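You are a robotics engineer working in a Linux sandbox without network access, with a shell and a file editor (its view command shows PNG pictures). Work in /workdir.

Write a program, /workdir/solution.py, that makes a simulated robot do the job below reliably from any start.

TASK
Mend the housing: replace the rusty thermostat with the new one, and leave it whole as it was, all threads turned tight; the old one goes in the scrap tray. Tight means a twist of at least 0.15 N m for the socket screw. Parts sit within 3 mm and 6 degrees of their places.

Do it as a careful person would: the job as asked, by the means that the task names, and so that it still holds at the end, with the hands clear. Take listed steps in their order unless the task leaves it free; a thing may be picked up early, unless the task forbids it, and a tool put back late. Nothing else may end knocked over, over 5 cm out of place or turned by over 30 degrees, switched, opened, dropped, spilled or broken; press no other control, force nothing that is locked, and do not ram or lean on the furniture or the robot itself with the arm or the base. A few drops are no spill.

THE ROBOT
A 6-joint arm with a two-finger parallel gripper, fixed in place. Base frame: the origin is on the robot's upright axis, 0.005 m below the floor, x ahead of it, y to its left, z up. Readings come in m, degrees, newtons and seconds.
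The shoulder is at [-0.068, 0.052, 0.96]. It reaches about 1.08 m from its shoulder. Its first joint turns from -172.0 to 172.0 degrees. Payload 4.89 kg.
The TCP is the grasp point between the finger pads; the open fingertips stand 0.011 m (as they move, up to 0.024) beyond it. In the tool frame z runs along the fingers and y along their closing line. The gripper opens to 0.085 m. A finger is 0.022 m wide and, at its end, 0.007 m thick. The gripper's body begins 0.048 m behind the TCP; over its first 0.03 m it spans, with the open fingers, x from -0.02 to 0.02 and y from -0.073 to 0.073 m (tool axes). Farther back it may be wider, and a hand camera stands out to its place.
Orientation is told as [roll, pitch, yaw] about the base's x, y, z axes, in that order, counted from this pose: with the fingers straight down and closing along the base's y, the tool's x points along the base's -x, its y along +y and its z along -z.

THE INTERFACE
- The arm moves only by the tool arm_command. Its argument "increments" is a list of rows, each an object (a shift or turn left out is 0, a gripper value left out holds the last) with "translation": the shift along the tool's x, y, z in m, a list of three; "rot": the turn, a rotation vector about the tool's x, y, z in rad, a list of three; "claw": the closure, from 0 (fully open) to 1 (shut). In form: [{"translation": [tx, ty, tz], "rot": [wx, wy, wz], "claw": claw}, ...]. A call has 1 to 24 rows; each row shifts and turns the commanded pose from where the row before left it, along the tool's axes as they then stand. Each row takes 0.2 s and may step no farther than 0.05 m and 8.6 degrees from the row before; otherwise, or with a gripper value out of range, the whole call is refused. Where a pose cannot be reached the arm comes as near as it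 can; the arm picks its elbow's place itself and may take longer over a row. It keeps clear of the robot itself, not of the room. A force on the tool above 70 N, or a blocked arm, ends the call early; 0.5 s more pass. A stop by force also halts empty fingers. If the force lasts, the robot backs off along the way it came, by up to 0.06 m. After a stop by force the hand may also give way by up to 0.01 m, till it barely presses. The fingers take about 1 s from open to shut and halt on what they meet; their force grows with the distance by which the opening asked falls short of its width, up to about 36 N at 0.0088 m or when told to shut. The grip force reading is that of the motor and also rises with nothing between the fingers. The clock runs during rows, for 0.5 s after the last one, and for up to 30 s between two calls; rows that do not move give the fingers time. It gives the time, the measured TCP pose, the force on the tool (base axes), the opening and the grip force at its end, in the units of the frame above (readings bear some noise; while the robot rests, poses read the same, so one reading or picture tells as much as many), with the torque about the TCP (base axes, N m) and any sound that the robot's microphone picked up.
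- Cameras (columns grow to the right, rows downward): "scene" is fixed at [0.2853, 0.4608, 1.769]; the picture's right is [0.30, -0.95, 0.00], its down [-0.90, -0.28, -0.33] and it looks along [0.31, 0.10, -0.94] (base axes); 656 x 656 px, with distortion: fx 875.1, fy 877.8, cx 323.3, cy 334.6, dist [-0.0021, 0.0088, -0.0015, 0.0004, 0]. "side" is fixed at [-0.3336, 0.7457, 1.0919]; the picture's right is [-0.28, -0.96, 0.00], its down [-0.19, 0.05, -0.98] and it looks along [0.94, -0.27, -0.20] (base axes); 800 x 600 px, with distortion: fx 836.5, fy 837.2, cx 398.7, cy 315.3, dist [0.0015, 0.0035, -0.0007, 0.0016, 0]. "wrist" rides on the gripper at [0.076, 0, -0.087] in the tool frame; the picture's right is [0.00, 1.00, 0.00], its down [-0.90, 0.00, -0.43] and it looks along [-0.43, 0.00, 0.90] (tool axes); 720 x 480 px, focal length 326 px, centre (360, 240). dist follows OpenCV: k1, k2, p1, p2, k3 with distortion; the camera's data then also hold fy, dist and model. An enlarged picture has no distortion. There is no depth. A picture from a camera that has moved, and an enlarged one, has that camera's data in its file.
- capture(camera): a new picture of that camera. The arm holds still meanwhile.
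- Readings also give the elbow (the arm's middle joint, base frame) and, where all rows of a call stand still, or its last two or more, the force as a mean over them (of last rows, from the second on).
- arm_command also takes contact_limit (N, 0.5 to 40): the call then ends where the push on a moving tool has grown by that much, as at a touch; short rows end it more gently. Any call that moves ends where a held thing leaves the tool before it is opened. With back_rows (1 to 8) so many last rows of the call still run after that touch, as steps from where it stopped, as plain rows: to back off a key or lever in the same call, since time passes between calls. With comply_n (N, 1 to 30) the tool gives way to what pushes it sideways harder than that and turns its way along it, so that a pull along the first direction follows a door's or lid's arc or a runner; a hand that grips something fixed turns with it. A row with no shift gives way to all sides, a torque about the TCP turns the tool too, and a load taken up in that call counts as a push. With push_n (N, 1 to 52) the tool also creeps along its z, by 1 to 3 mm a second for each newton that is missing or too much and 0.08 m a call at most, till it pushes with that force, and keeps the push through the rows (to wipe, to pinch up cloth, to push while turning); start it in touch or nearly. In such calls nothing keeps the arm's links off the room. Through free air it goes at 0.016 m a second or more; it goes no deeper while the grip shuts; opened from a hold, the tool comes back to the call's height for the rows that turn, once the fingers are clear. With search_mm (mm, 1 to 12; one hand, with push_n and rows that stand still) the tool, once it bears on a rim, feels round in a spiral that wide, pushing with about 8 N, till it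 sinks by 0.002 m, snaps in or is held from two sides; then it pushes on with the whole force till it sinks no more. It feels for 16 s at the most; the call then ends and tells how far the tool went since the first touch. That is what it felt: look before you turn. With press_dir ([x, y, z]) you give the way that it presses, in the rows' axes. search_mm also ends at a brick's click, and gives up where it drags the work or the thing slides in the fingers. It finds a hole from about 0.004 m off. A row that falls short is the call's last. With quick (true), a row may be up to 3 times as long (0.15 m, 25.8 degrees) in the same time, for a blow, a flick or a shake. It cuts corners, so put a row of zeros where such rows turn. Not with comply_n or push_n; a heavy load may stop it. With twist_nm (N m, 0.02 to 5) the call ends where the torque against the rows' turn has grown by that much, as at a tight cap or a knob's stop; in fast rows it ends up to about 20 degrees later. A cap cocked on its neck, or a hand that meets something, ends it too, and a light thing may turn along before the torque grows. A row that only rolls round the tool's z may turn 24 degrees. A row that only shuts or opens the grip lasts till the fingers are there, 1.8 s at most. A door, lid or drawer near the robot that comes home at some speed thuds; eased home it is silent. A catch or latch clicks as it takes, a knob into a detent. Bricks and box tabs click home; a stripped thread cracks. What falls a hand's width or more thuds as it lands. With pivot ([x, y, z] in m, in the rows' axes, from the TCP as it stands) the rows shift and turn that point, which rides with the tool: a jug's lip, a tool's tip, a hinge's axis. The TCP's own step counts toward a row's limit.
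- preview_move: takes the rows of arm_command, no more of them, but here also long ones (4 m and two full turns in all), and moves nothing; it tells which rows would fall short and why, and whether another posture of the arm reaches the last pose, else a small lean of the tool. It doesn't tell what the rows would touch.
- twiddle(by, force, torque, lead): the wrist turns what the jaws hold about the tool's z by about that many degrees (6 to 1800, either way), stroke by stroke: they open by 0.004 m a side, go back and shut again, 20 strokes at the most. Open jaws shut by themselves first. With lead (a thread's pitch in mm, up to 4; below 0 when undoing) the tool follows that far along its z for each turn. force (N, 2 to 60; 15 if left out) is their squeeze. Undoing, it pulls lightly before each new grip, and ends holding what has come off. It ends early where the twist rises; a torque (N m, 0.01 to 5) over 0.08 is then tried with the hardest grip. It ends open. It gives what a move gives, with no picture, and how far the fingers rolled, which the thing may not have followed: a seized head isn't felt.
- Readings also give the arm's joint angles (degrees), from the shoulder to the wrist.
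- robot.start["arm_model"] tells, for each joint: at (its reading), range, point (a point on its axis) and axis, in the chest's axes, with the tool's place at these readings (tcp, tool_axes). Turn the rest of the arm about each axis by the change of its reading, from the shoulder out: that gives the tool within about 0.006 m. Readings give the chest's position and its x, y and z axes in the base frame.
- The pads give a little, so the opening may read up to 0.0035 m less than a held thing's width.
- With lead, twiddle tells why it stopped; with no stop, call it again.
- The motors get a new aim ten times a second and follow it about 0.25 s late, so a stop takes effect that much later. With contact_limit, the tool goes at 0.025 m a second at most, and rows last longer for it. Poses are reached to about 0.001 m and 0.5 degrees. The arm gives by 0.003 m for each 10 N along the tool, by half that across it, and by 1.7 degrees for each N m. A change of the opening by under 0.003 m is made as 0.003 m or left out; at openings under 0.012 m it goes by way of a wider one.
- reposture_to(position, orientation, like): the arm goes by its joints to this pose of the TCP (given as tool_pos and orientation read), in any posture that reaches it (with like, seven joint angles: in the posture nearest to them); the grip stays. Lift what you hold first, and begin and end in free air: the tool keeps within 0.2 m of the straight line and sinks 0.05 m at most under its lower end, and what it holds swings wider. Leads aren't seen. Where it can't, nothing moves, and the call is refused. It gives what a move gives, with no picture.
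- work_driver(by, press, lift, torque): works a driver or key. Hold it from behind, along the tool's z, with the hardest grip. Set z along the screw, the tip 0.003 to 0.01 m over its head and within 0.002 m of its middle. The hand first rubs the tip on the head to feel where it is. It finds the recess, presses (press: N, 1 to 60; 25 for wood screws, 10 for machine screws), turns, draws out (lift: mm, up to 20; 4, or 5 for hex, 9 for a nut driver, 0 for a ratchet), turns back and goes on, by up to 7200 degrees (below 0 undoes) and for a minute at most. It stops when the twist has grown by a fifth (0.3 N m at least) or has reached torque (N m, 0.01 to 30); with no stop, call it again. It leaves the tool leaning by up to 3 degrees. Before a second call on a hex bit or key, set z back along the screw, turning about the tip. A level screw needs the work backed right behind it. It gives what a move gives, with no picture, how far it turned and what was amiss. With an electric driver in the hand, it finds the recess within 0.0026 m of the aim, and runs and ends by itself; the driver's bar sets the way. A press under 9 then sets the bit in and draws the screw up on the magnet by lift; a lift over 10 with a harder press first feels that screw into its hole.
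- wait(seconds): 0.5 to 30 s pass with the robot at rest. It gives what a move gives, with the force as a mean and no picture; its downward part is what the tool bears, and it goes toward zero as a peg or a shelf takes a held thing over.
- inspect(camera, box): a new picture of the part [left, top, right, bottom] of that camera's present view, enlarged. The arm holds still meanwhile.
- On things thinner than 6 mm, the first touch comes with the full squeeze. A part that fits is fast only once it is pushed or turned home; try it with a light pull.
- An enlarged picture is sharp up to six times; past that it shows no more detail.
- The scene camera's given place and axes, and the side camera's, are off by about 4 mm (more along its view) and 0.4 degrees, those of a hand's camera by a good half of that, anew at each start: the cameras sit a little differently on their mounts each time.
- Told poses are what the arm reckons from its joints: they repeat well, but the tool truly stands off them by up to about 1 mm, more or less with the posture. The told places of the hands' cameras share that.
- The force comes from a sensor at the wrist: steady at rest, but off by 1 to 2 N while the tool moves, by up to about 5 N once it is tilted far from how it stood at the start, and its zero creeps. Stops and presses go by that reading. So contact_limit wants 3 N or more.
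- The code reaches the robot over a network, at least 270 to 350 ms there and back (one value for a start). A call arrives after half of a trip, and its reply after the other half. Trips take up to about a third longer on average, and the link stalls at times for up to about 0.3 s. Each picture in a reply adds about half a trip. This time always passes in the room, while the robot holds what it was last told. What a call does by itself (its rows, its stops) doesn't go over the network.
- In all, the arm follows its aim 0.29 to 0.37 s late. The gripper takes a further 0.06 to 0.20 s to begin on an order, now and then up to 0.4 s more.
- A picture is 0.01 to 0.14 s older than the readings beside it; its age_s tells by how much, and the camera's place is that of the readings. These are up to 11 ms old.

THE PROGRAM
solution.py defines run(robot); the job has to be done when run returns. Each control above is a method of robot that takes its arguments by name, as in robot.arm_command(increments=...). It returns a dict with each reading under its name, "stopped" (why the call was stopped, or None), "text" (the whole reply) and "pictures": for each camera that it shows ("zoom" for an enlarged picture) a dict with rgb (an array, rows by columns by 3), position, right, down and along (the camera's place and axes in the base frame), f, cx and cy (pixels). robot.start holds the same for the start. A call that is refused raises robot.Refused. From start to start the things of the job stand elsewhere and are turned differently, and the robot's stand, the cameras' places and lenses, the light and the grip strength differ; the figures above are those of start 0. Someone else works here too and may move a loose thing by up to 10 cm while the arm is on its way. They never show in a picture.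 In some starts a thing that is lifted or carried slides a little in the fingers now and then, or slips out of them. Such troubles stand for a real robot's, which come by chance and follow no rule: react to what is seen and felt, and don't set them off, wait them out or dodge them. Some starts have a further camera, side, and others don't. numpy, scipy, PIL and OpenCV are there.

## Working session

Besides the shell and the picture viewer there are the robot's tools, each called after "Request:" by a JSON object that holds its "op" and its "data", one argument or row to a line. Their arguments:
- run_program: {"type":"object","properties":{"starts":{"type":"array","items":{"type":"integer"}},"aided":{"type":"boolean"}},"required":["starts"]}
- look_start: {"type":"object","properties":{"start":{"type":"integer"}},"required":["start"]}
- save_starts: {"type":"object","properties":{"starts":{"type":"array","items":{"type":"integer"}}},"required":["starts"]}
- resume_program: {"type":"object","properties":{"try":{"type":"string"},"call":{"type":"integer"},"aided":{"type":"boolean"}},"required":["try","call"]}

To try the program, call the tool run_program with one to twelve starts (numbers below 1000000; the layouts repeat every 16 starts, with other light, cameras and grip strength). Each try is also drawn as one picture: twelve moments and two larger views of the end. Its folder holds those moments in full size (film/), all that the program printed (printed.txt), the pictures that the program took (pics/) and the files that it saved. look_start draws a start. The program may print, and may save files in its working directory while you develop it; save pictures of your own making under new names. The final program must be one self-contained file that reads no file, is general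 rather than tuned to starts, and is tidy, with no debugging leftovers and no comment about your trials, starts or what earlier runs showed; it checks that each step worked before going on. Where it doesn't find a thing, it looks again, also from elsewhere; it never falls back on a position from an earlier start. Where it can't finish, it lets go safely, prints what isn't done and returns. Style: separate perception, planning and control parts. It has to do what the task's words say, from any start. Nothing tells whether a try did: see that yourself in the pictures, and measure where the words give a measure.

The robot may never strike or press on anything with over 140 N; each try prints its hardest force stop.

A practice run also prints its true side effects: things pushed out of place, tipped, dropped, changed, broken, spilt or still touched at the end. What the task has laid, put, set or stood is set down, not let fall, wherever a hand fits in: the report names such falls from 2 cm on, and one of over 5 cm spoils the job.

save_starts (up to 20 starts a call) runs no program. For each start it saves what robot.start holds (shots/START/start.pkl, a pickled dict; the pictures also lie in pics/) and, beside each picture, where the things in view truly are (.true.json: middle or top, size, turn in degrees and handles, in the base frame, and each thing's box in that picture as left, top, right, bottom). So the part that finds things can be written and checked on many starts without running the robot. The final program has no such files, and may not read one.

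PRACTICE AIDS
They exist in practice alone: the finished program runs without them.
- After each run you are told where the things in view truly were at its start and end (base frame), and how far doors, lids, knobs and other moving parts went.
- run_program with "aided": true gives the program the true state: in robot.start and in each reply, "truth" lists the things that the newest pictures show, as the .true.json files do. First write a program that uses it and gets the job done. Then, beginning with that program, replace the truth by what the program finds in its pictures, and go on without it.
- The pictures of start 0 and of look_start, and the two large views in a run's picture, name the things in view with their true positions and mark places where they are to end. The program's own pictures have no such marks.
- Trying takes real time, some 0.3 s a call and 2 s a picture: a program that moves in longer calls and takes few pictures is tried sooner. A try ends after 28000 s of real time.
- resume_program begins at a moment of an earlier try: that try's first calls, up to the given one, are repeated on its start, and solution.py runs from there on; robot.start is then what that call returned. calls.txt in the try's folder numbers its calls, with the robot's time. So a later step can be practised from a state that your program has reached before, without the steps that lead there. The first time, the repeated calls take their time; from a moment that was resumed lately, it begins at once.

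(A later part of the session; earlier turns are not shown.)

```bash
cd /workdir && cat src/00_head.py && sed -n 1,420p src/10_perception.py
```

```text
"""Replace the rusty thermostat in the housing with the new one.

Lengths are in metres and angles in degrees.  The housing frame lies on the bench under the
middle of the housing; its x axis runs through both screws toward the stand of the hex key.
"""
import contextlib
import itertools
from collections import namedtuple

import cv2
import numpy as np
from scipy.ndimage import map_coordinates
from scipy.optimize import least_squares
from scipy.spatial import ConvexHull
from scipy.spatial.transform import Rotation

# ======================================================================================
# Shapes of the parts and of the hand
# ======================================================================================

UP = np.array([0.0, 0.0, 1.0])

PLATE_HALF = (0.085, 0.065)
PLATE_EDGE_Z = 0.0065
PLATE_TOP = 0.008
PLATE_BOLTS = [(x, y, 0.009) for x in (-0.073, 0.073) for y in (-0.053, 0.053)]
BOLT_RADIUS = 0.00815

STAND_MIDDLE = (0.185, 0.015, 0.0025)
STAND_HALF = (0.054, 0.0402)
STAND_BOLTS = [(0.185, -0.015, 0.005), (0.185, 0.045, 0.005)]
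STAND_TOP = 0.018
STAND_HOLES = {1: (0.177, 0.015, 0.004), -1: (0.147, 0.015, 0.004)}

KEY_SLEEVE = (0.219, 0.015)
SLEEVE_TOP = 0.045
KEY_LENGTH = 0.110
HANDLE_HALF = (0.0399, 0.00895, 0.0101)
HANDLE_ROUNDING = 0.0054

SCREW_SPACING = 0.048
SCREW_SEAT = 0.051
SCREW_HEAD = 0.013
SCREW_LENGTH = 0.028
SOCKET_DEPTH = 0.005
THREAD_PITCH = 0.00125
THREAD_LENGTH = 0.007

EAVES = 0.047
OUTLET_SEAT = 0.058
OUTLET_HEIGHT = 0.072
OUTLET_FLANGE = 0.013
OUTLET_BORE = 0.0139
OUTLET_NECK = 0.034

THERMOSTAT_SEAT = 0.024
THERMOSTAT_HEIGHT = 0.0566
THERMOSTAT_DISC = (0.02413, 0.0335)
THERMOSTAT_SEAL = (0.0275, 0.032)
BRIDGE_WIDTH = 0.012

TRAY_HALF = (0.070, 0.055)
TRAY_RIM = 0.034
TRAY_FLOOR = 0.004

FULL_OPENING = 0.0852
FINGERTIP = 0.024


class Pose:
    """A rigid frame; calling it takes points from that frame to its parent's."""

    def __init__(self, position=(0, 0, 0), rotation=np.eye(3)):
        self.position = np.array(position, float)
        self.rotation = np.array(rotation, float)

    @classmethod
    def upright(cls, position, yaw):
        return cls(position, Rotation.from_euler("z", yaw, degrees=True).as_matrix())

    @classmethod
    def spin(cls, yaw):
        return cls.upright((0, 0, 0), yaw)

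    @classmethod
    def nudge(cls, shift=(0, 0, 0), turn=(0, 0, 0)):
        return cls(shift, Rotation.from_rotvec(turn, degrees=True).as_matrix())

    def __call__(self, points):
        return np.asarray(points, float) @ self.rotation.T + self.position

    def __matmul__(self, other):
        return Pose(self(other.position), self.rotation @ other.rotation)

    def local(self, points):
        return (np.asarray(points, float) - self.position) @ self.rotation

    def inverse(self):
        return Pose(self.local((0, 0, 0)), self.rotation.T)

    def shifted(self, by):
        return Pose(self.position + by, self.rotation)

    @property
    def yaw(self):
        return bearing_of(self.rotation[:, 0])

    @property
    def tilt(self):
        return float(np.degrees(np.arccos(np.clip(self.rotation[2, 2], -1, 1))))

    @property
    def turn(self):
        return Rotation.from_matrix(self.rotation).as_rotvec(degrees=True)


def wrapped(angle, period=360.0):
    return (angle + period / 2) % period - period / 2


def bearing_of(point):
    return float(np.degrees(np.arctan2(point[1], point[0])))


def drum(*profile, middle=(0, 0)):
    """A convex solid that is round about an upright; its profile is given as pairs of height and radius."""
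    return ConvexHull([(middle[0] + radius * np.cos(angle), middle[1] + radius * np.sin(angle), z)
                       for z, radius in profile for angle in np.radians(np.arange(0, 360, 15))])


def block(*profile, middle=(0, 0)):
    """A convex solid of level rectangles, each given by its height and its half sides."""
    return ConvexHull([(middle[0] + i * x, middle[1] + j * y, z)
                       for z, x, y in profile for i in (1, -1) for j in (1, -1)])


def corners_of(solids):
    return np.concatenate([solid.points for solid in solids])


def flange(low, high):
    ears = [drum((low, 0.012), (high, 0.012), middle=(x, 0)) for x in (SCREW_SPACING, -SCREW_SPACING)]
    return ConvexHull(corners_of([drum((low, 0.036), (high, 0.036)), *ears]))


def pipe(bearing, length, radius):
    along = block((0.028 - radius, length / 2, radius), (0.028 + radius, length / 2, radius), middle=(length / 2, 0))
    return ConvexHull(Pose.spin(bearing)(along.points))


class Body(namedtuple("Body", "solids height rims steady toppled is_round")):
    """A part's shape, made of convex solids.  Its rims are the level circles (x, z, radius) that show on it.

    Let go at a tilt of less than steady, it stands; else it comes to rest at a tilt of toppled.
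    """

    @property
    def corners(self):
        return corners_of(self.solids)

    @property
    def middle(self):
        return self.height / 2 * UP


SCREW_BODY = Body(
    [drum((0, 0.003), (0.0012, 0.004), (0.02, 0.004)), drum((0.02, 0.0065), (0.0272, 0.0065), (0.028, 0.0058))],
    SCREW_LENGTH, [(0, 0.028, 0.0034), (0, 0.0276, 0.0062), (0, 0.02, 0.0065), (0, 0, 0.003)], 10, 81, True)
THERMOSTAT_BODY = Body(
    [drum((0, 0.017), (0.002, 0.017)), drum((0.011, 0.0115), (0.029, 0.0115)),
     drum((0.029, 0.026), (0.0305, 0.0275), (0.0325, 0.0275), (0.034, 0.026)),
     block((0.034, 0.0225, 0.006), (THERMOSTAT_HEIGHT, 0.009, 0.006))],
    THERMOSTAT_HEIGHT, [(0, 0.034, 0.0241), (0, 0.029, 0.0241)], 22, 71, False)
KEY_BODY = Body(
    [drum((0, 0.0032), (0.072, 0.0032)), drum((0.072, 0.006), (0.09, 0.009)),
     block((0.09, 0.0365, 0.0055), (0.0935, *HANDLE_HALF[:2]), (0.1065, *HANDLE_HALF[:2]), (0.11, 0.0365, 0.0055))],
    KEY_LENGTH, [], 1, 90, False)
OUTLET_BODY = Body(
    [drum((0, 0.0268), (0.001, 0.0275), (0.004, 0.0275)), flange(0.0045, 0.0126),
     drum((0.013, 0.029), (0.028, 0.0282), (0.0405, 0.017)), drum((0.0405, 0.017), (OUTLET_HEIGHT, 0.017))],
    OUTLET_HEIGHT,
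    [(0, OUTLET_HEIGHT, OUTLET_BORE), (0, 0, 0.024), *((x, z, 0.005) for x in (0.048, -0.048) for z in (0.004, 0.013))],
    35, 108, False)

FIXED_SOLIDS = [block((0, *PLATE_HALF), (PLATE_TOP, *PLATE_HALF)),
                drum((0, 0.033), (0.048, 0.033)), flange(0.048, OUTLET_SEAT),
                pipe(90, 0.09, 0.016), pipe(-60, 0.06, 0.008), pipe(-120, 0.068, 0.008),
                block((0, *STAND_HALF), (0.003, *STAND_HALF), middle=STAND_MIDDLE),
                block((0, 0.054, 0.02), (STAND_TOP, 0.054, 0.02), middle=STAND_MIDDLE),
                drum((0, 0.008), (SLEEVE_TOP, 0.008), middle=KEY_SLEEVE),
                *(drum((0, 0.007), (bolt[2] + 0.004, 0.007), middle=bolt) for bolt in PLATE_BOLTS + STAND_BOLTS)]
TRAY_SOLIDS = [block((0, *TRAY_HALF), (TRAY_FLOOR, *TRAY_HALF)),
               *(block((0, 0.004, 0.055), (TRAY_RIM, 0.004, 0.055), middle=(x, 0)) for x in (0.067, -0.067)),
               *(block((0, 0.07, 0.004), (TRAY_RIM, 0.07, 0.004), middle=(0, y)) for y in (0.052, -0.052))]
LEAFLET_FOOT = 0.07
LEAFLET_SOLIDS = [block((0, 0.6, 0.2), (rise + 0.01, 0.6, 0.2), middle=(0, 0.2 + rise))
                  for rise in np.arange(0, 0.27, 0.01)]


class Trouble(Exception):
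    """A step that could not be done."""


class Dropped(Trouble):
    """A held part has left the fingers."""


class OutOfReach(Trouble):
    """The arm fell short of a pose."""


class Lost(Trouble):
    """A part is not to be found, or not to be got at."""


# ======================================================================================
# Perception
# ======================================================================================

class View:
    """A picture with the camera that took it and, for the hand camera, the hand in front of it."""

    def __init__(self, picture, mount_error=Pose(), hand=None, opening=FULL_OPENING, shrink=1):
        self.picture, self.mount_error, self.hand, self.opening = picture, mount_error, hand, opening
        u, _, v = np.linalg.svd(np.column_stack([picture[k] for k in ("right", "down", "along")]))
        self.told = Pose(picture["position"], u @ v)
        self.pose = self.told @ mount_error
        self.focal = np.array([picture["f"], picture.get("fy", picture["f"])], float) / shrink
        self.centre = np.array([picture["cx"], picture["cy"]], float) / shrink - 0.5
        rgb = cv2.resize(np.asarray(picture["rgb"], np.float32), None, None, 1 / shrink, 1 / shrink, cv2.INTER_AREA)
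        if picture.get("dist") is not None:
            matrix = np.diag([*self.focal, 1.0])
            matrix[:2, 2] = self.centre
            rgb = cv2.undistort(rgb, matrix, np.asarray(picture["dist"], float))
        self.size = np.array(rgb.shape[1::-1])
        self.colours = cv2.GaussianBlur(rgb, (0, 0), 0.8)
        red, green, blue = cv2.split(self.colours)
        light = (red + green + blue) / 3
        self.channels = {
            "light": light,
            "green": green,
            "red": red - green,
            "redness": (red - green) / (light + 20),
            "yellowness": (np.minimum(red, green) - blue) / (light + 20),
        }

    def coarser(self, point, pixel):
        """The view, shrunk till a pixel has about that size at the point."""
        shrink = round(pixel * self.focal[0] / np.linalg.norm(point - self.pose.position))
        return View(self.picture, self.mount_error, self.hand, self.opening, max(shrink, 1))

    def project(self, points):
        seen = self.pose.local(points)
        return seen[..., :2] / np.maximum(seen[..., 2:], 1e-3) * self.focal + self.centre

    def on_level(self, pixels, z):
        flat = (np.asarray(pixels, float) - self.centre) / self.focal
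        rays = np.concatenate([flat, np.ones_like(flat[..., :1])], -1) @ self.pose.rotation.T
        return self.pose.position + rays * (z - self.pose.position[2]) / np.minimum(rays[..., 2:], -1e-3)

    def shows(self, points):
        """Which of the points lie in the picture and not behind a finger."""
        pixels = self.project(points)
        inside = ((pixels >= 3) & (pixels < self.size - 3)).all(-1)
        if self.hand is None:
            return inside
        eye = self.hand.local(self.pose.position)
        rays = self.hand.local(points) - eye
        share = (-0.011 - eye[0]) / np.maximum(rays[..., 0], 1e-6)
        passing = eye + share[..., None] * rays
        return inside & ((share > 1) | (passing[..., 2] < -FINGERTIP) | (np.abs(passing[..., 1]) < self.opening / 2))

    def sample(self, channel, pixels):
        return map_coordinates(self.channels[channel], [pixels[..., 1], pixels[..., 0]], order=1, mode="nearest")

    def at(self, channel, points):
        return self.sample(channel, self.project(points))


# An edge runs anticlockwise seen from above.  Its sign tells whether the channel is higher (1)
# or lower (-1) on the inner side, or either (0); in that case it may name several channels.
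Edge = namedtuple("Edge", "points tangents channel sign")
Fit = namedtuple("Fit", "pose support")
WIDE_AND_NARROW = ((12, 6, 4), (4, 4))


def best_of(fits):
    return max(fits, key=lambda fit: fit.support)


def arc(middle, radius, channel, sign, count=32, span=(0, 360)):
    angles = np.radians(span[0] + (np.arange(count) + 0.5) * (span[1] - span[0]) / count)
    out = np.column_stack([np.cos(angles), np.sin(angles), np.zeros(count)])
    return Edge(np.add(middle, radius * out), np.cross(UP, out), channel, sign)


def segment(start, end, channel, sign, count=16):
    way = np.subtract(end, start)
    points = start + np.linspace(0.06, 0.94, count)[:, None] * way
    return Edge(points, np.tile(way / np.linalg.norm(way), (count, 1)), channel, sign)


def rectangle(middle, half, channel, sign, count=16):
    corners = [np.add(middle, (x * half[0], y * half[1], 0)) for x, y in ((1, -1), (1, 1), (-1, 1), (-1, -1))]
    return polygon(corners, channel, sign, count)


def points_of(edges):
    return np.concatenate([edge.points for edge in edges])


def polygon(corners, channel, sign, count):
    return [segment(corners[i - 1], corners[i], channel, sign, count) for i in range(len(corners))]


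def flange_edges(z, inset, channel, sign):
    """The outlet's flange: a disc joined by straight flanks to an ear round each screw."""
    disc, ear = 0.036 - inset, 0.012 - inset
    edges = []
    for side in (1, -1):
        hub, tip = np.array([0, 0, z]), np.array([side * SCREW_SPACING, 0, z])
        ahead, behind = (side * np.array([0.5, y * 0.75 ** 0.5, 0]) for y in (1, -1))
        facing = 90 - 90 * side
        edges += [arc(tip, ear, channel, sign, 10, (facing - 60, facing + 60)),
                  arc(hub, disc, channel, sign, 8, (facing + 60, facing + 120)),
                  segment(tip + ear * ahead, hub + disc * ahead, channel, sign, 10),
                  segment(hub + disc * behind, tip + ear * behind, channel, sign, 10)]
    return edges


PLATE_EDGES = (rectangle((0, 0, PLATE_EDGE_Z), PLATE_HALF, "red", 1, 20)
               + [arc(bolt, BOLT_RADIUS, "red", -1, 16) for bolt in PLATE_BOLTS])
STAND_EDGES = (rectangle(STAND_MIDDLE, STAND_HALF, "green", -1, 20)[::2]
               + [arc(bolt, BOLT_RADIUS, "light", 1, 20) for bolt in STAND_BOLTS])
HOUSING_EDGES = PLATE_EDGES + [arc((0, 0, OUTLET_SEAT + OUTLET_HEIGHT), OUTLET_BORE, "light", -1, 40)]
BORE_EDGES = [arc((0, 0, OUTLET_HEIGHT), OUTLET_BORE, "light", -1, 40)]
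FLANGE_EDGES = flange_edges(OUTLET_FLANGE - 0.0022, 0, "red", 1)
SEAL_EDGES = [arc((0, 0, THERMOSTAT_DISC[1]), THERMOSTAT_DISC[0], "light", 1, 48),
              arc((0, 0, THERMOSTAT_SEAL[1]), THERMOSTAT_SEAL[0], "light", -1, 48)]


def thermostat_edges(eye):
    """The thermostat's seal and the top of its bridge."""
    return SEAL_EDGES + bridge_edges()[:4]


def outlet_edges(eye):
    """The outlet's bore, and both edges of the chamfers on its screw holes and on the flange's near side."""
    holes = [arc((x, 0, OUTLET_FLANGE - depth), 0.0054 - depth, "light", sign, 24)
             for x in (-SCREW_SPACING, SCREW_SPACING) for depth, sign in ((0, -1), (0.0009, 0))]
    rim = flange_edges(OUTLET_FLANGE, 0.0012, "light", 1) + flange_edges(OUTLET_FLANGE - 0.0012, 0, "light", 0)
    toward = eye[:2] / (np.linalg.norm(eye[:2]) + 1e-9)
    return BORE_EDGES + holes + [edge for edge in rim if edge.points[:, :2].mean(0) @ toward > -0.012]


def screw_edges(eye):
    """The screw's socket, head and shank as the eye sees them; its tip is the origin."""
    facing = bearing_of(eye)
    flank = Pose.spin(facing)((0, 0.00405, 0))
    return [arc((0, 0, SCREW_LENGTH), 0.00372, "light", -1, 24),
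            arc((0, 0, 0.0267), 0.00568, "light", 1, 12, (facing - 70, facing + 70)),
            arc((0, 0, 0.02785), 0.00616, "light", 0, 10, (facing + 130, facing + 230)),
            arc((0, 0, 0.01983), 0.0065, "light", -1, 8, (facing - 30, facing + 30)),
            arc((0, 0, 0.0017), 0.00405, "light", 1, 20, (facing - 70, facing + 70)),
            segment(0.012 * UP - flank, 0.002 * UP - flank, "light", 1, 5),
            segment(0.002 * UP + flank, 0.012 * UP + flank, "light", 1, 5)]


def key_edges(eye):
    """The outline of the key's handle, a rounded bar, as the eye sees it; the key's tip is the origin."""
    signs = np.array([(x, y, z) for x in (1, -1) for y in (1, -1) for z in (1, -1)])
    core = signs * np.subtract(HANDLE_HALF, HANDLE_ROUNDING) + (KEY_LENGTH - HANDLE_HALF[2]) * UP
    seen = Rotation.align_vectors([UP], [eye - core.mean(0)])[0].apply(core - eye)
    ring = core[cv2.convexHull((seen[:, :2] / -seen[:, 2:]).astype(np.float32), returnPoints=False)[:, 0]]
    edges = []
    for start, end in zip(ring, np.roll(ring, -1, 0)):
        length = np.linalg.norm(end - start)
        out = np.cross(end - start, eye - start)
        lift = np.cross(out, end - start) * HANDLE_ROUNDING ** 2 / (out @ out)
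        out = lift + out / np.linalg.norm(out) * np.sqrt(max(HANDLE_ROUNDING ** 2 - lift @ lift, 0))
        edges.append(segment(start + out, end + out, "red", 1, 40 if length > 0.03 else 12))
    return edges


def match_edge(view, pose, edge, reach):
    """Seek the edge across its expected course: pixels found, normals, and which of them count."""
    pixels = view.project(pose(edge.points))
    along = view.project(pose(edge.points + 1e-4 * edge.tangents)) - pixels
    along /= np.linalg.norm(along, axis=1, keepdims=True) + 1e-12
    normals = np.column_stack([-along[:, 1], along[:, 0]])
    steps = np.arange(-reach - 1, reach + 1.01, 0.5)
    probes = pixels[:, None] + steps[None, :, None] * normals[:, None]
    probes = np.array([probes + k * along[:, None] for k in (-1.5, 0, 1.5)])
    profiles = np.array([view.sample(channel, probes).mean(0) for channel in edge.channel.split()])
    drops = profiles[..., :-2] - profiles[..., 2:]
    drop = drops[0] * edge.sign if edge.sign else np.linalg.norm(drops, axis=0)
    best = np.argmax(drop[:, 1:-1], 1) + 1
    before, peak, after = (drop[np.arange(len(best)), best + k] for k in (-1, 0, 1))
    found = (peak > 2.5) & (peak >= before) & (peak >= after) & view.shows(pose(edge.points))
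    offsets = steps[best + 1] + found * 0.25 * (before - after) / np.minimum(before - 2 * peak + after, -1e-6)
    return pixels + offsets[:, None] * normals, normals, found


def fit_edges(sightings, arrange, spread, reaches):
    """Lay model edges on pictures.

    sightings: pairs of a view and the edges that it should show.  arrange: gives the model's pose
    for a vector of corrections, whose likely sizes are in spread.  reaches: search widths in pixels.
    """
    spread = np.array(spread, float)
    clouds = [points_of(edges) for _, edges in sightings]

    def misses(scaled):
        pose = arrange(scaled * spread)
        return np.concatenate([((view.project(pose(cloud)) - pixels) * normals).sum(1)[found]
                               for (view, _), cloud, (pixels, normals, found) in zip(sightings, clouds, matches)])

    def costs(scaled):
        miss = misses(scaled)
        return np.concatenate([np.sign(miss) * softness * np.sqrt(np.log1p((miss / softness) ** 2)), scaled])

    best = np.zeros(len(spread))
    for reach in reaches:
        pose, softness = arrange(best * spread), reach / 4
        matches = [[np.concatenate(part) for part in zip(*(match_edge(view, pose, edge, reach) for edge in edges))]
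                   for view, edges in sightings]
        best = least_squares(costs, best, method="lm", max_nfev=12 * len(best) + 12).x
    pose = arrange(best * spread)
    shown = sum(view.shows(pose(cloud)).sum() for (view, _), cloud in zip(sightings, clouds))
    return Fit(pose, (np.abs(misses(best)) < 1.3).sum() / max(shown, 0.5 * sum(map(len, clouds))))


def fit_upright(sightings, guess, spread, reaches):
    """Refine the place of an upright thing; spread is that across, in height and in yaw."""
    def arrange(change):
        return guess @ Pose.upright(change[:3], change[3])

    return fit_edges(sightings, arrange, (spread[0], *spread), reaches)


def blobs(mask, least, closing=5):
    """The outlines of the patches in a mask, the largest first."""
    mask = cv2.morphologyEx(mask.astype(np.uint8), cv2.MORPH_CLOSE, np.ones((closing, closing), np.uint8))
    outlines, _ = cv2.findContours(mask, cv2.RETR_EXTERNAL, cv2.CHAIN_APPROX_NONE)
    return [o[:, 0].astype(float) for o in sorted(outlines, key=cv2.contourArea, reverse=True)
            if cv2.contourArea(o) >= least]


def bounding_box(points):
    """Middle, side lengths and yaw of the smallest level rectangle round some points."""
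    middle, sides, yaw = cv2.minAreaRect((points[:, :2] * 1000).astype(np.float32))
    return np.array([*np.divide(middle, 1000), points[0, 2]]), np.divide(sides, 1000), yaw


def plate_guesses(view, outline):
    """The poses at which a red patch would be the base plate, seen whole along one side."""
    eye = view.pose.position
    middle, sides, yaw = bounding_box(view.on_level(outline, eye[2] - 1.0))
    for quarter in range(4):
        seen = np.roll(sides, quarter) / 2 + 1e-6
        for scale in PLATE_HALF / seen:
            frame = Pose.upright(eye + scale * (middle - eye) - PLATE_EDGE_Z * UP, yaw + 90 * quarter)
            for way in (1, -1):
                yield frame @ Pose((*(way * (PLATE_HALF - scale * seen)), 0))


def housing_likeness(view, pose):
    """How well the colours agree with a red plate, its bright bolts and the dark stand beside it."""
    def border(margin):
        return points_of(rectangle((0, 0, PLATE_EDGE_Z), np.add(PLATE_HALF, margin), "red", 1))

    def share_red(points):
        return np.mean(view.at("redness", pose(points)) > 0.15)

    stand = view.at("light", pose(points_of(rectangle(STAND_MIDDLE, (0.04, 0.03), "light", 1))))
    bolts = view.at("light", pose(STAND_BOLTS))
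    handle = [(*KEY_SLEEVE, STAND_TOP + KEY_LENGTH - 0.008)]
    return (share_red(border(-0.004)) - share_red(border(0.007)) - 0.3 * share_red(PLATE_BOLTS)
            + 0.2 * np.mean(stand < 0.6 * bolts.max()) + 0.3 * share_red(handle))


def find_housing(view):
    """The housing's frame to about a centimetre from one picture, or None."""
    red = view.channels["redness"] > 0.15 + np.maximum(view.channels["yellowness"], 0)
    guesses = [guess for outline in blobs(red, 250)[:12] for guess in plate_guesses(view, outline)]
    guesses.sort(key=lambda guess: -housing_likeness(view, guess))
    fits = [fit_upright([(view, PLATE_EDGES + STAND_EDGES)], guess, (0.05, 0.1, 5), (6, 3, 2)) for guess in guesses[:6]]
    fits = [fit for fit in fits if fit.support > 0.5 and housing_likeness(view, fit.pose) > 0.6]
    return best_of(fits).pose if fits else None


def calibrate(sightings, housing, level_known=False):
    """Fit the housing's frame and the error of the hand camera's mount to views from several sides."""
    def arrange(change):
        error = Pose.nudge(change[4:7], change[7:])
        for view, _ in sightings:
            view.pose = view.told @ error
        return housing @ Pose.upright(change[:3], change[3])

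    spread = (0.01, 0.01, 0.0001 if level_known else 0.01, 2) + (0.0015,) * 3 + (0.15,) * 3
    fit = fit_edges(sightings, arrange, spread, (28, 16, 8, 4, 3))
    view = sightings[0][0]
    return fit, view.told.inverse() @ view.pose


def find_tray(view, bench):
    """The yellow tray's frame on the bench, or None."""
    for outline in blobs(view.channels["yellowness"] > 0.4, 400):
        middle, sides, yaw = bounding_box(view.on_level(outline, bench + 0.7 * TRAY_RIM))
        if np.abs(np.sort(sides)[::-1] / 2 - TRAY_HALF).max() < 0.016:
            return Pose.upright((*middle[:2], bench), yaw + 90 * (sides[1] > sides[0]))
    return None


def level_grid(frame, half, z, step):
    """A level lattice of points about a frame's origin."""
    x, y = np.meshgrid(np.arange(-half[0], half[0], step), np.arange(-half[1], half[1], step))
    return frame(np.stack([x, y, np.full_like(x, z)], -1))


def peaks(grid, score, least, apart, count):
    """The points of a lattice with the highest scores, no two of them close together."""
    places = []
    while len(places) < count and score.max() > least:
        places.append(grid[np.unravel_index(np.argmax(score), score.shape)])
        score = score * (np.linalg.norm((grid - places[-1]) * (1, 1, 0.4), axis=-1) > apart)
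    return places


def ring_places(view, frame, half, z, dark, bright, count=4, step=0.001):
    """Where a level ring of radius dark is darker, all the way round, than one of radius bright."""
    grid = level_grid(frame, half, z, step)
    level = np.log(view.at("light", grid) + 15)
    score = np.zeros_like(level)
    for angle in np.radians(np.arange(0, 360, 15)):
        def ring(radius):
            shift = np.round(radius / step * np.array([np.sin(angle), np.cos(angle)])).astype(int)
            return np.roll(level, shift, (0, 1))
        score += np.clip(ring(bright) - ring(dark), -0.5, 0.5) / 12
    return [place - z * UP for place in peaks(grid, score * view.shows(grid), 0.35, 0.015, count)]


def rustiness(view, pose):
    disc = arc((0, 0, THERMOSTAT_DISC[1]), 0.021, "redness", 1).points
    return float(np.median(view.at("redness", pose(disc))))


def find_thermostat(view, frame, half, rusty):
    """The rusty or the new thermostat, standing near a frame's origin and at its height, or None."""
    places = ring_places(view, frame, half, THERMOSTAT_DISC[1], 0.0259, 0.0215)
    fits = [fit_upright([(view, SEAL_EDGES)], Pose(place), (0.005, 0.002, 1), (6, 3)) for place in places]
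    fits = [fit for fit in fits if fit.support > 0.55 and (rustiness(view, fit.pose) > 0.25) == rusty]
    return turned_to_fit(view, best_of(fits).pose, bridge_edges(), 180) if fits else None


def bridge_edges():
    """The thermostat's bridge: a flat top with a sloping leg at each end."""
    top, foot, side = THERMOSTAT_HEIGHT, THERMOSTAT_DISC[1] + 0.001, BRIDGE_WIDTH / 2 - 0.0001
    edges = rectangle((0, 0, top), (0.009, side), "light", 0, 8)
    for end in (1, -1):
        edges += [segment((end * 0.009, y, top), (end * 0.0222, y, foot), "light", 0, 8) for y in (side, -side)]
    return edges


def turned_to_fit(view, pose, edges, period):
    """The pose, turned about its upright so that the picture shows the edges most strongly."""
    points = points_of(edges)
    tangents = np.concatenate([edge.tangents for edge in edges])

    def strength(trial):
        pixels = view.project(trial(points))
        along = view.project(trial(points + 1e-4 * tangents)) - pixels
        across = 1.5 * along[:, ::-1] * (1, -1) / (np.linalg.norm(along, axis=1, keepdims=True) + 1e-12)
        channel = edges[0].channel
        return np.sqrt(np.abs(view.sample(channel, pixels + across) - view.sample(channel, pixels - across))).sum()

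    return max((pose @ Pose.spin(yaw) for yaw in np.arange(-period / 2, period / 2)), key=strength)


def find_outlet(view, frame, half):
    """The outlet, standing near a frame's origin and at its height, or None."""
    fits = []
    for place in ring_places(view, frame, half, OUTLET_HEIGHT, OUTLET_BORE - 0.002, OUTLET_BORE + 0.0012):
        bore = fit_upright([(view, BORE_EDGES)], Pose(place, frame.rotation), (0.005, 0.001, 1), (8, 3))
        if bore.support > 0.6:
            turned = turned_to_fit(view, bore.pose, FLANGE_EDGES, 180)
            edges = outlet_edges(turned.local(view.pose.position))
            fits.append(fit_upright([(view, edges)], turned, (0.005, 0.001, 3), (6, 3, 2)))
    fits = [fit for fit in fits if fit.support > 0.5]
    return best_of(fits).pose if fits else None


def check_place(view, edges_of, pose):
    """Fit a thing that should be standing at about a pose."""
    edges = edges_of(pose.local(view.pose.position))
    return best_of(fit_upright([(view, edges)], pose, (0.003, 0.002, 3), reaches) for reaches in ((6, 3), (16, 8, 3)))


def fit_held(view, edges_of, held):
    """The pose in the hand of a thing between the fingers, which may have slid or swung on the pads."""
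    pinch = Pose((0, 0, -0.016))

    def refined(start, reaches):
        def arrange(change):
            return view.hand @ pinch @ Pose.nudge(change[:3], change[3:]) @ pinch.inverse() @ start

        edges = edges_of((view.hand @ start).local(view.pose.position))
        fit = fit_edges([(view, edges)], arrange, (0.005, 0.0005, 0.005, 0.1, 8, 1), reaches)
        return Fit(view.hand.inverse() @ fit.pose, fit.support)

    slides = [(x, 0, 0) for x in (0, -0.003, 0.003, -0.007, 0.007)] + [(0, 0, -0.011)]
    starts = [pinch @ Pose.nudge(slide, (0, swing, 0)) @ pinch.inverse() @ held
              for slide in slides for swing in (0, -6, 6, -13, 13)]
    fits = [refined(held, (4, 3))] + [refined(start, (18, 8, 3)) for start in starts]
    return refined(best_of(fits).pose, (3, 2))


def changes(before, after, bench):
    """How surely each pixel of a picture differs from an earlier picture taken from about the same place."""
    pixels = np.stack(np.meshgrid(*map(np.arange, after.size)), -1)
    source = before.project(after.on_level(pixels, bench + 0.02)).astype(np.float32)
    old = np.log(cv2.remap(before.colours, source, None, cv2.INTER_LINEAR, borderMode=cv2.BORDER_REPLICATE) + 25)
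    new = np.log(after.colours + 25)
    new -= np.median(new - old, (0, 1))
    gaps = []
    for shift in np.ndindex(3, 3):
        gap = new - (old + np.roll(old, np.subtract(shift, 1), (0, 1))) / 2
        grey = gap.mean(-1)
        gaps.append(np.maximum(grey, -0.6 * grey) + 2.5 * np.linalg.norm(gap - grey[..., None], axis=-1))
    return np.clip((np.min(gaps, 0) - 0.1) / 0.12, 0, 1).astype(np.float32)


def changed_places(earlier, later, housing, size, count=5):
    """Where two rounds of pictures show that a thing of some size has come or gone, the likeliest first."""
    bench = housing @ Pose((0, -0.04, 0))
```

Request:
{"op": "run_program", "data": {
  "starts": [130,131,132,133,134,135,136,137,138,139,140,141]
}}

```text
start 130: the program ran to its end; ended at 1082 s after 434 calls; force stops 0; side effects: none; picture: runs/044_start130/film.png
truly, at the start (base frame, m): new thermostat middle [0.395, 0.596, 0.761], turned 148.0 degrees; water outlet middle [0.476, 0.677, 0.826], turned -40.0 degrees; socket screw middle [0.439, 0.708, 0.797], turned -40.0 degrees; socket screw middle [0.513, 0.646, 0.797], turned -40.0 degrees; rusty thermostat middle [0.476, 0.677, 0.785], turned -40.0 degrees; scrap top [0.287, 0.831, 0.736], turned -26.0 degrees
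truly, at the end (base frame, m): new thermostat middle [0.476, 0.677, 0.785], turned 140.0 degrees; water outlet middle [0.476, 0.676, 0.826], turned -40.0 degrees; socket screw middle [0.439, 0.708, 0.797], turned -69.0 degrees; socket screw middle [0.513, 0.646, 0.797], turned -74.0 degrees; rusty thermostat middle [0.282, 0.824, 0.765], turned -19.0 degrees; scrap top [0.287, 0.831, 0.736], turned -26.0 degrees; hex key middle [0.654, 0.548, 0.805], turned -40.0 degrees; scrap tray middle [0.287, 0.831, 0.75], turned -26.0 degrees; leaflet middle [0.622, 0.901, 0.865], turned -50.0 degrees
Done.

start 131: the program ran to its end; ended at 1109 s after 436 calls; force stops 0; side effects: none; picture: runs/044_start131/film.png
truly, at the start (base frame, m): new thermostat middle [0.544, 0.538, 0.772], turned -20.0 degrees; water outlet middle [0.561, 0.647, 0.838], turned -46.0 degrees; socket screw middle [0.527, 0.682, 0.809], turned -46.0 degrees; socket screw middle [0.594, 0.613, 0.809], turned -46.0 degrees; rusty thermostat middle [0.561, 0.647, 0.796], turned -46.0 degrees; scrap top [0.386, 0.727, 0.748], turned -24.0 degrees
truly, at the end (base frame, m): new thermostat middle [0.56, 0.648, 0.796], turned -46.0 degrees; water outlet middle [0.561, 0.648, 0.838], turned -46.0 degrees; socket screw middle [0.527, 0.682, 0.809], turned -74.0 degrees; socket screw middle [0.594, 0.613, 0.809], turned -80.0 degrees; rusty thermostat middle [0.38, 0.722, 0.776], turned -28.0 degrees; scrap top [0.386, 0.727, 0.748], turned -24.0 degrees; hex key middle [0.724, 0.501, 0.817], turned -46.0 degrees; scrap tray middle [0.386, 0.727, 0.761], turned -24.0 degrees; leaflet middle [0.65, 0.892, 0.876], turned -63.0 degrees
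Done.

start 132: the program ran to its end; ended at 1510 s after 669 calls; force stops 0; side effects: none; picture: runs/044_start132/film.png
truly, at the start (base frame, m): new thermostat middle [0.495, 0.503, 0.76], turned 59.0 degrees; water outlet middle [0.533, 0.608, 0.826], turned -46.0 degrees; socket screw middle [0.5, 0.643, 0.797], turned -46.0 degrees; socket screw middle [0.566, 0.574, 0.797], turned -46.0 degrees; rusty thermostat middle [0.533, 0.608, 0.784], turned -46.0 degrees; scrap top [0.339, 0.745, 0.736], turned -79.0 degrees; hex key middle [0.695, 0.46, 0.805], turned -46.0 degrees
truly, at the end (base frame, m): new thermostat middle [0.533, 0.608, 0.784], turned 134.0 degrees; water outlet middle [0.533, 0.608, 0.826], turned -46.0 degrees; socket screw middle [0.5, 0.643, 0.797], turned -80.0 degrees; socket screw middle [0.566, 0.574, 0.797], turned 133.0 degrees; rusty thermostat middle [0.334, 0.738, 0.764], turned -23.0 degrees; scrap top [0.339, 0.745, 0.736], turned -79.0 degrees; hex key middle [0.696, 0.462, 0.805], turned -46.0 degrees; scrap tray middle [0.339, 0.745, 0.749], turned -79.0 degrees; leaflet middle [0.634, 0.88, 0.865], turned -33.0 degrees
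Done.

start 133: the program ran to its end; ended at 1103 s after 442 calls; force stops 0; side effects: none; picture: runs/044_start133/film.png
truly, at the start (base frame, m): new thermostat middle [0.553, 0.583, 0.77], turned -50.0 degrees; water outlet middle [0.62, 0.647, 0.836], turned -47.0 degrees; socket screw middle [0.587, 0.682, 0.807], turned -47.0 degrees; socket screw middle [0.652, 0.612, 0.807], turned -47.0 degrees; rusty thermostat middle [0.62, 0.647, 0.794], turned -47.0 degrees; scrap top [0.535, 0.791, 0.746], turned -38.0 degrees
truly, at the end (base frame, m): new thermostat middle [0.619, 0.647, 0.794], turned -47.0 degrees; water outlet middle [0.62, 0.646, 0.836], turned -47.0 degrees; socket screw middle [0.587, 0.682, 0.807], turned -78.0 degrees; socket screw middle [0.652, 0.612, 0.807], turned -41.0 degrees; rusty thermostat middle [0.529, 0.785, 0.774], turned 147.0 degrees; scrap top [0.535, 0.791, 0.746], turned -38.0 degrees; hex key middle [0.779, 0.496, 0.815], turned -47.0 degrees; scrap tray middle [0.535, 0.791, 0.759], turned -38.0 degrees; leaflet middle [0.864, 0.797, 0.874], turned -60.0 degrees
Done.

start 134: the program ran to its end; ended at 1098 s after 432 calls; force stops 0; side effects: none; picture: runs/044_start134/film.png
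truly, at the start (base frame, m): new thermostat middle [0.449, 0.563, 0.777], turned 110.0 degrees; water outlet middle [0.424, 0.729, 0.843], turned -42.0 degrees; socket screw middle [0.388, 0.761, 0.814], turned -42.0 degrees; socket screw middle [0.46, 0.697, 0.814], turned -42.0 degrees; scrap top [0.263, 0.885, 0.753], turned -57.0 degrees
truly, at the end (base frame, m): new thermostat middle [0.425, 0.729, 0.801], turned 138.0 degrees; water outlet middle [0.424, 0.729, 0.843], turned -42.0 degrees; socket screw middle [0.388, 0.761, 0.814], turned -71.0 degrees; socket screw middle [0.46, 0.697, 0.814], turned -73.0 degrees; rusty thermostat middle [0.261, 0.879, 0.781], turned -16.0 degrees; scrap top [0.263, 0.885, 0.753], turned -57.0 degrees; hex key middle [0.597, 0.593, 0.822], turned -42.0 degrees; scrap tray middle [0.263, 0.885, 0.766], turned -57.0 degrees; leaflet middle [0.584, 0.987, 0.881], turned -59.0 degrees
Done.

start 135: the program ran to its end; ended at 1067 s after 449 calls; force stops 0; side effects: none; picture: runs/044_start135/film.png
truly, at the start (base frame, m): new thermostat middle [0.365, 0.74, 0.767], turned 125.0 degrees; water outlet middle [0.512, 0.673, 0.832], turned -49.0 degrees; socket screw middle [0.48, 0.71, 0.803], turned -49.0 degrees; socket screw middle [0.543, 0.637, 0.803], turned -49.0 degrees; rusty thermostat middle [0.512, 0.673, 0.791], turned -49.0 degrees; scrap top [0.414, 0.9, 0.742], turned -34.0 degrees; hex key middle [0.666, 0.517, 0.811], turned -49.0 degrees
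truly, at the end (base frame, m): new thermostat middle [0.512, 0.674, 0.791], turned 131.0 degrees; water outlet middle [0.512, 0.673, 0.832], turned -49.0 degrees; socket screw middle [0.48, 0.71, 0.803], turned -59.0 degrees; socket screw middle [0.543, 0.637, 0.803], turned -79.0 degrees; rusty thermostat middle [0.414, 0.903, 0.771], turned 65.0 degrees; scrap top [0.414, 0.9, 0.742], turned -34.0 degrees; hex key middle [0.668, 0.517, 0.811], turned -50.0 degrees; leaflet middle [0.723, 0.74, 0.871], turned -38.0 degrees; scrap tray middle [0.414, 0.9, 0.756], turned -34.0 degrees
Done.

start 136: the program ran to its end; ended at 1204 s after 486 calls; force stops 0; side effects: none; picture: runs/044_start136/film.png
truly, at the start (base frame, m): new thermostat middle [0.381, 0.559, 0.775], turned -85.0 degrees; water outlet middle [0.48, 0.621, 0.84], turned -47.0 degrees; socket screw middle [0.448, 0.657, 0.811], turned -47.0 degrees; socket screw middle [0.513, 0.586, 0.811], turned -47.0 degrees; scrap top [0.306, 0.765, 0.75], turned -41.0 degrees
truly, at the end (base frame, m): new thermostat middle [0.48, 0.622, 0.799], turned -45.0 degrees; water outlet middle [0.48, 0.621, 0.84], turned -48.0 degrees; socket screw middle [0.448, 0.657, 0.811], turned -109.0 degrees; socket screw middle [0.513, 0.586, 0.811], turned -107.0 degrees; rusty thermostat middle [0.302, 0.758, 0.779], turned -22.0 degrees; scrap top [0.306, 0.765, 0.75], turned -41.0 degrees; hex key middle [0.639, 0.471, 0.819], turned -48.0 degrees; scrap tray middle [0.306, 0.765, 0.764], turned -41.0 degrees; leaflet middle [0.66, 0.844, 0.879], turned -63.0 degrees
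Done.

start 137: the program ran to its end; ended at 1101 s after 433 calls; force stops 0; side effects: none; picture: runs/044_start137/film.png
truly, at the start (base frame, m): new thermostat middle [0.474, 0.558, 0.776], turned -17.0 degrees; water outlet middle [0.469, 0.698, 0.842], turned -43.0 degrees; socket screw middle [0.434, 0.731, 0.813], turned -43.0 degrees; socket screw middle [0.504, 0.666, 0.813], turned -43.0 degrees; rusty thermostat middle [0.469, 0.698, 0.8], turned -43.0 degrees; scrap top [0.353, 0.83, 0.752], turned -31.0 degrees
truly, at the end (base frame, m): new thermostat middle [0.468, 0.698, 0.8], turned -43.0 degrees; water outlet middle [0.469, 0.698, 0.842], turned -43.0 degrees; socket screw middle [0.434, 0.731, 0.813], turned -72.0 degrees; socket screw middle [0.504, 0.666, 0.813], turned -78.0 degrees; rusty thermostat middle [0.348, 0.825, 0.78], turned -23.0 degrees; scrap top [0.353, 0.83, 0.752], turned -31.0 degrees; hex key middle [0.642, 0.559, 0.821], turned -43.0 degrees; scrap tray middle [0.353, 0.83, 0.765], turned -31.0 degrees; leaflet middle [0.676, 0.809, 0.88], turned -38.0 degrees
Done.

start 138: the program ran to its end; ended at 1325 s after 536 calls; force stops 0; side effects: none; picture: runs/044_start138/film.png
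truly, at the start (base frame, m): new thermostat middle [0.521, 0.447, 0.764], turned 52.0 degrees; water outlet middle [0.474, 0.634, 0.83], turned -41.0 degrees; socket screw middle [0.438, 0.665, 0.801], turned -41.0 degrees; socket screw middle [0.51, 0.602, 0.801], turned -41.0 degrees; rusty thermostat middle [0.474, 0.634, 0.788], turned -41.0 degrees; scrap top [0.293, 0.691, 0.74], turned -12.0 degrees; hex key middle [0.649, 0.501, 0.809], turned -41.0 degrees
truly, at the end (base frame, m): new thermostat middle [0.475, 0.633, 0.788], turned 139.0 degrees; water outlet middle [0.474, 0.633, 0.83], turned -41.0 degrees; socket screw middle [0.438, 0.665, 0.801], turned -71.0 degrees; socket screw middle [0.51, 0.602, 0.801], turned -74.0 degrees; rusty thermostat middle [0.286, 0.688, 0.768], turned -22.0 degrees; scrap top [0.293, 0.691, 0.74], turned -12.0 degrees; hex key middle [0.65, 0.499, 0.809], turned -41.0 degrees; scrap tray middle [0.293, 0.691, 0.753], turned -12.0 degrees; leaflet middle [0.655, 0.786, 0.868], turned -32.0 degrees
Done.

start 139: the program ran to its end; ended at 1130 s after 455 calls; force stops 0; side effects: none; picture: runs/044_start139/film.png
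truly, at the start (base frame, m): new thermostat middle [0.345, 0.57, 0.763], turned 178.0 degrees; water outlet middle [0.398, 0.708, 0.829], turned -44.0 degrees; socket screw middle [0.363, 0.741, 0.8], turned -44.0 degrees; socket screw middle [0.432, 0.674, 0.8], turned -44.0 degrees; scrap top [0.182, 0.866, 0.739], turned -43.0 degrees; hex key middle [0.565, 0.566, 0.808], turned -44.0 degrees
truly, at the end (base frame, m): new thermostat middle [0.397, 0.708, 0.788], turned 136.0 degrees; water outlet middle [0.398, 0.708, 0.829], turned -44.0 degrees; socket screw middle [0.363, 0.741, 0.8], turned -84.0 degrees; socket screw middle [0.432, 0.674, 0.8], turned -74.0 degrees; rusty thermostat middle [0.184, 0.86, 0.767], turned -12.0 degrees; scrap top [0.182, 0.866, 0.739], turned -43.0 degrees; hex key middle [0.565, 0.566, 0.808], turned -44.0 degrees; scrap tray middle [0.182, 0.866, 0.752], turned -43.0 degrees; leaflet middle [0.531, 0.981, 0.868], turned -46.0 degrees
Done.

start 140: the program ran to its end; ended at 1261 s after 480 calls; force stops 0; side effects: none; picture: runs/044_start140/film.png
truly, at the start (base frame, m): new thermostat middle [0.665, 0.355, 0.775], turned -18.0 degrees; water outlet middle [0.643, 0.588, 0.84], turned -52.0 degrees; socket screw middle [0.614, 0.626, 0.811], turned -52.0 degrees; socket screw middle [0.673, 0.551, 0.811], turned -52.0 degrees; rusty thermostat middle [0.643, 0.588, 0.799], turned -52.0 degrees; scrap top [0.457, 0.656, 0.75], turned -71.0 degrees
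truly, at the end (base frame, m): new thermostat middle [0.643, 0.589, 0.799], turned -52.0 degrees; water outlet middle [0.643, 0.589, 0.84], turned -52.0 degrees; socket screw middle [0.614, 0.626, 0.811], turned -85.0 degrees; socket screw middle [0.673, 0.551, 0.811], turned -129.0 degrees; rusty thermostat middle [0.451, 0.651, 0.779], turned -35.0 degrees; scrap top [0.457, 0.656, 0.75], turned -71.0 degrees; hex key middle [0.791, 0.425, 0.82], turned -52.0 degrees; scrap tray middle [0.457, 0.656, 0.764], turned -71.0 degrees; leaflet middle [0.768, 0.841, 0.879], turned -69.0 degrees
Done.

start 141: the program ran to its end; ended at 1207 s after 465 calls; force stops 0; side effects: none; picture: runs/044_start141/film.png
truly, at the start (base frame, m): new thermostat middle [0.4, 0.702, 0.776], turned 145.0 degrees; water outlet middle [0.443, 0.791, 0.841], turned -43.0 degrees; socket screw middle [0.408, 0.824, 0.812], turned -43.0 degrees; socket screw middle [0.478, 0.758, 0.812], turned -43.0 degrees; rusty thermostat middle [0.443, 0.791, 0.8], turned -43.0 degrees; scrap top [0.234, 0.889, 0.751], turned -73.0 degrees
truly, at the end (base frame, m): new thermostat middle [0.443, 0.791, 0.8], turned 139.0 degrees; water outlet middle [0.443, 0.791, 0.841], turned -43.0 degrees; socket screw middle [0.408, 0.824, 0.812], turned -96.0 degrees; socket screw middle [0.478, 0.758, 0.812], turned -82.0 degrees; rusty thermostat middle [0.23, 0.881, 0.78], turned -15.0 degrees; scrap top [0.234, 0.889, 0.751], turned -73.0 degrees; hex key middle [0.615, 0.653, 0.82], turned -43.0 degrees; scrap tray middle [0.234, 0.889, 0.765], turned -73.0 degrees; leaflet middle [0.56, 1.077, 0.88], turned -27.0 degrees
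Done.
```

View /workdir/runs/044_start132/film.png

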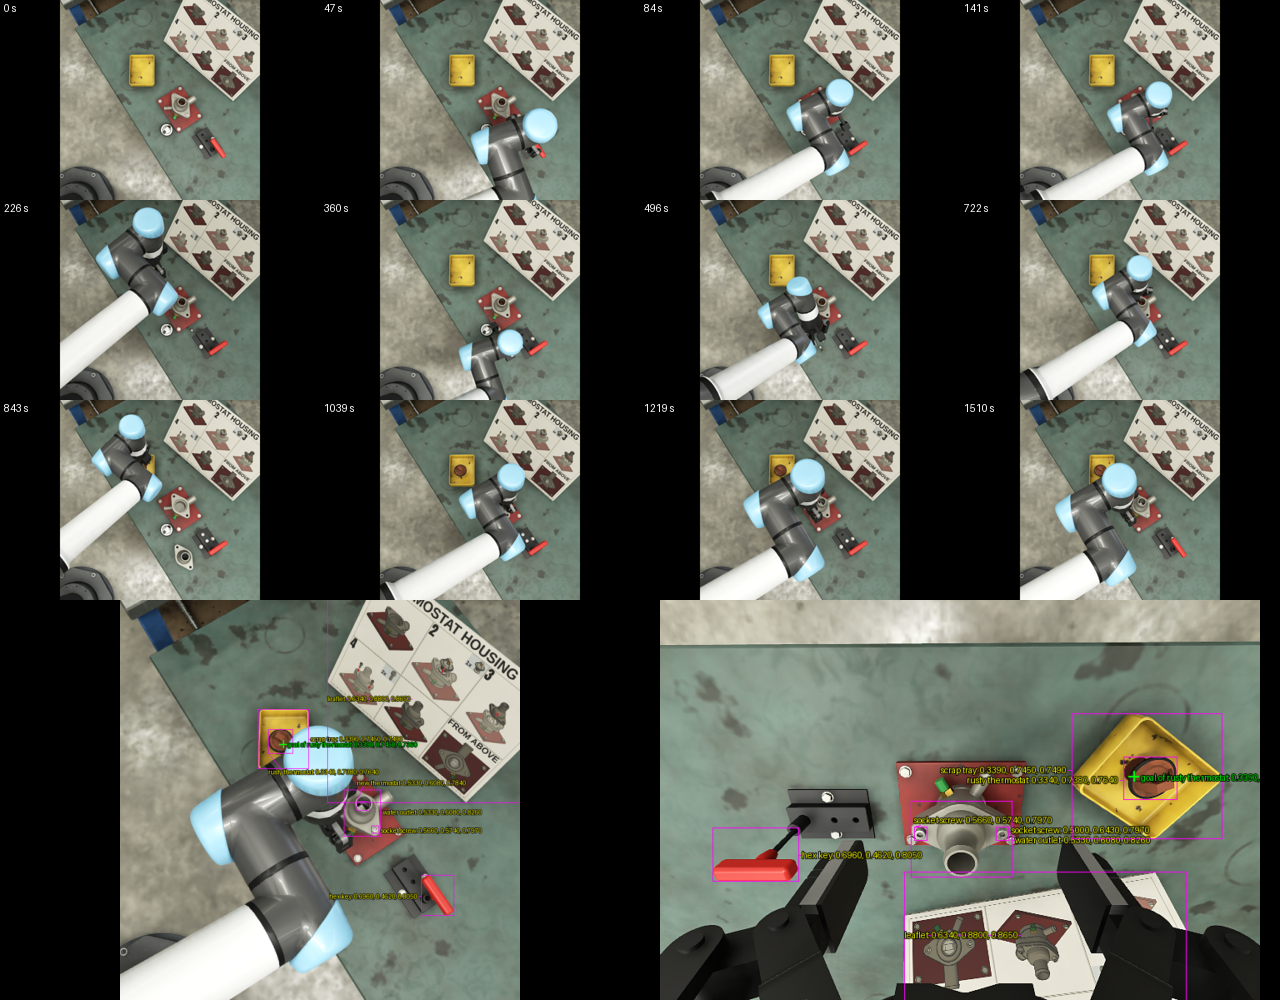

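```bash
cd /workdir && cp -r src src_v7 && cp solution.py dev/solution_v7.py && ls runs/044_start132 && head -c 1500 runs/044_start132/calls.txt && cat runs/044_start132/printed.txt | head -20
```

```text
calls.txt
film
film.png
pics
printed.txt
solution.py
1 0.2 s capture
2 0.8 s capture
3 1.4 s preview_move
4 5.0 s arm_command
5 5.3 s capture
6 6.0 s preview_move
7 9.4 s arm_command
8 9.8 s inspect
9 10.4 s preview_move
10 13.7 s arm_command
11 14.1 s inspect
12 14.7 s preview_move
13 16.9 s arm_command
14 17.3 s inspect
15 17.9 s preview_move
16 21.3 s arm_command
17 21.7 s inspect
18 22.4 s preview_move
19 23.9 s arm_command
20 25.5 s arm_command
21 27.1 s arm_command
22 32.0 s arm_command
23 33.2 s arm_command
24 33.6 s preview_move
25 34.0 s preview_move
26 35.9 s arm_command
27 36.3 s preview_move
28 39.8 s arm_command
29 40.2 s capture
30 40.8 s preview_move
31 43.0 s arm_command
32 43.3 s capture
33 43.9 s preview_move
34 46.7 s arm_command
35 47.1 s capture
36 47.9 s preview_move
37 51.2 s arm_command
38 52.5 s arm_command
39 52.9 s inspect
40 57.6 s arm_command
41 59.8 s arm_command
42 63.2 s arm_command
43 65.2 s arm_command
44 65.7 s preview_move
45 66.0 s preview_move
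46 67.8 s arm_command
47 68.2 s preview_move
48 70.8 s arm_command
49 71.1 s capture
50 71.7 s preview_move
51 73.8 s arm_command
52 74.2 s capture
53 74.8 s preview_move
54 77.8 s arm_command
55 78.3 s capture
56 79.1 s preview_move
57 82.6 s arm_command
58 84.2 s arm_command
59 85.8 s arm_command
60 90.2 s arm_command
61 91.4 s arm_command
62 93.4 s arm_command
63 95.8 s arm_command
64 103.3 s arm_command
65 110.6 s arm_command
66 118.2 s arm_command
67 125.7 s arm_command
68 133.5 s arm_command
69 140.8 s arm_command
70 148.1 s arm_command
71 155.9Done.
```

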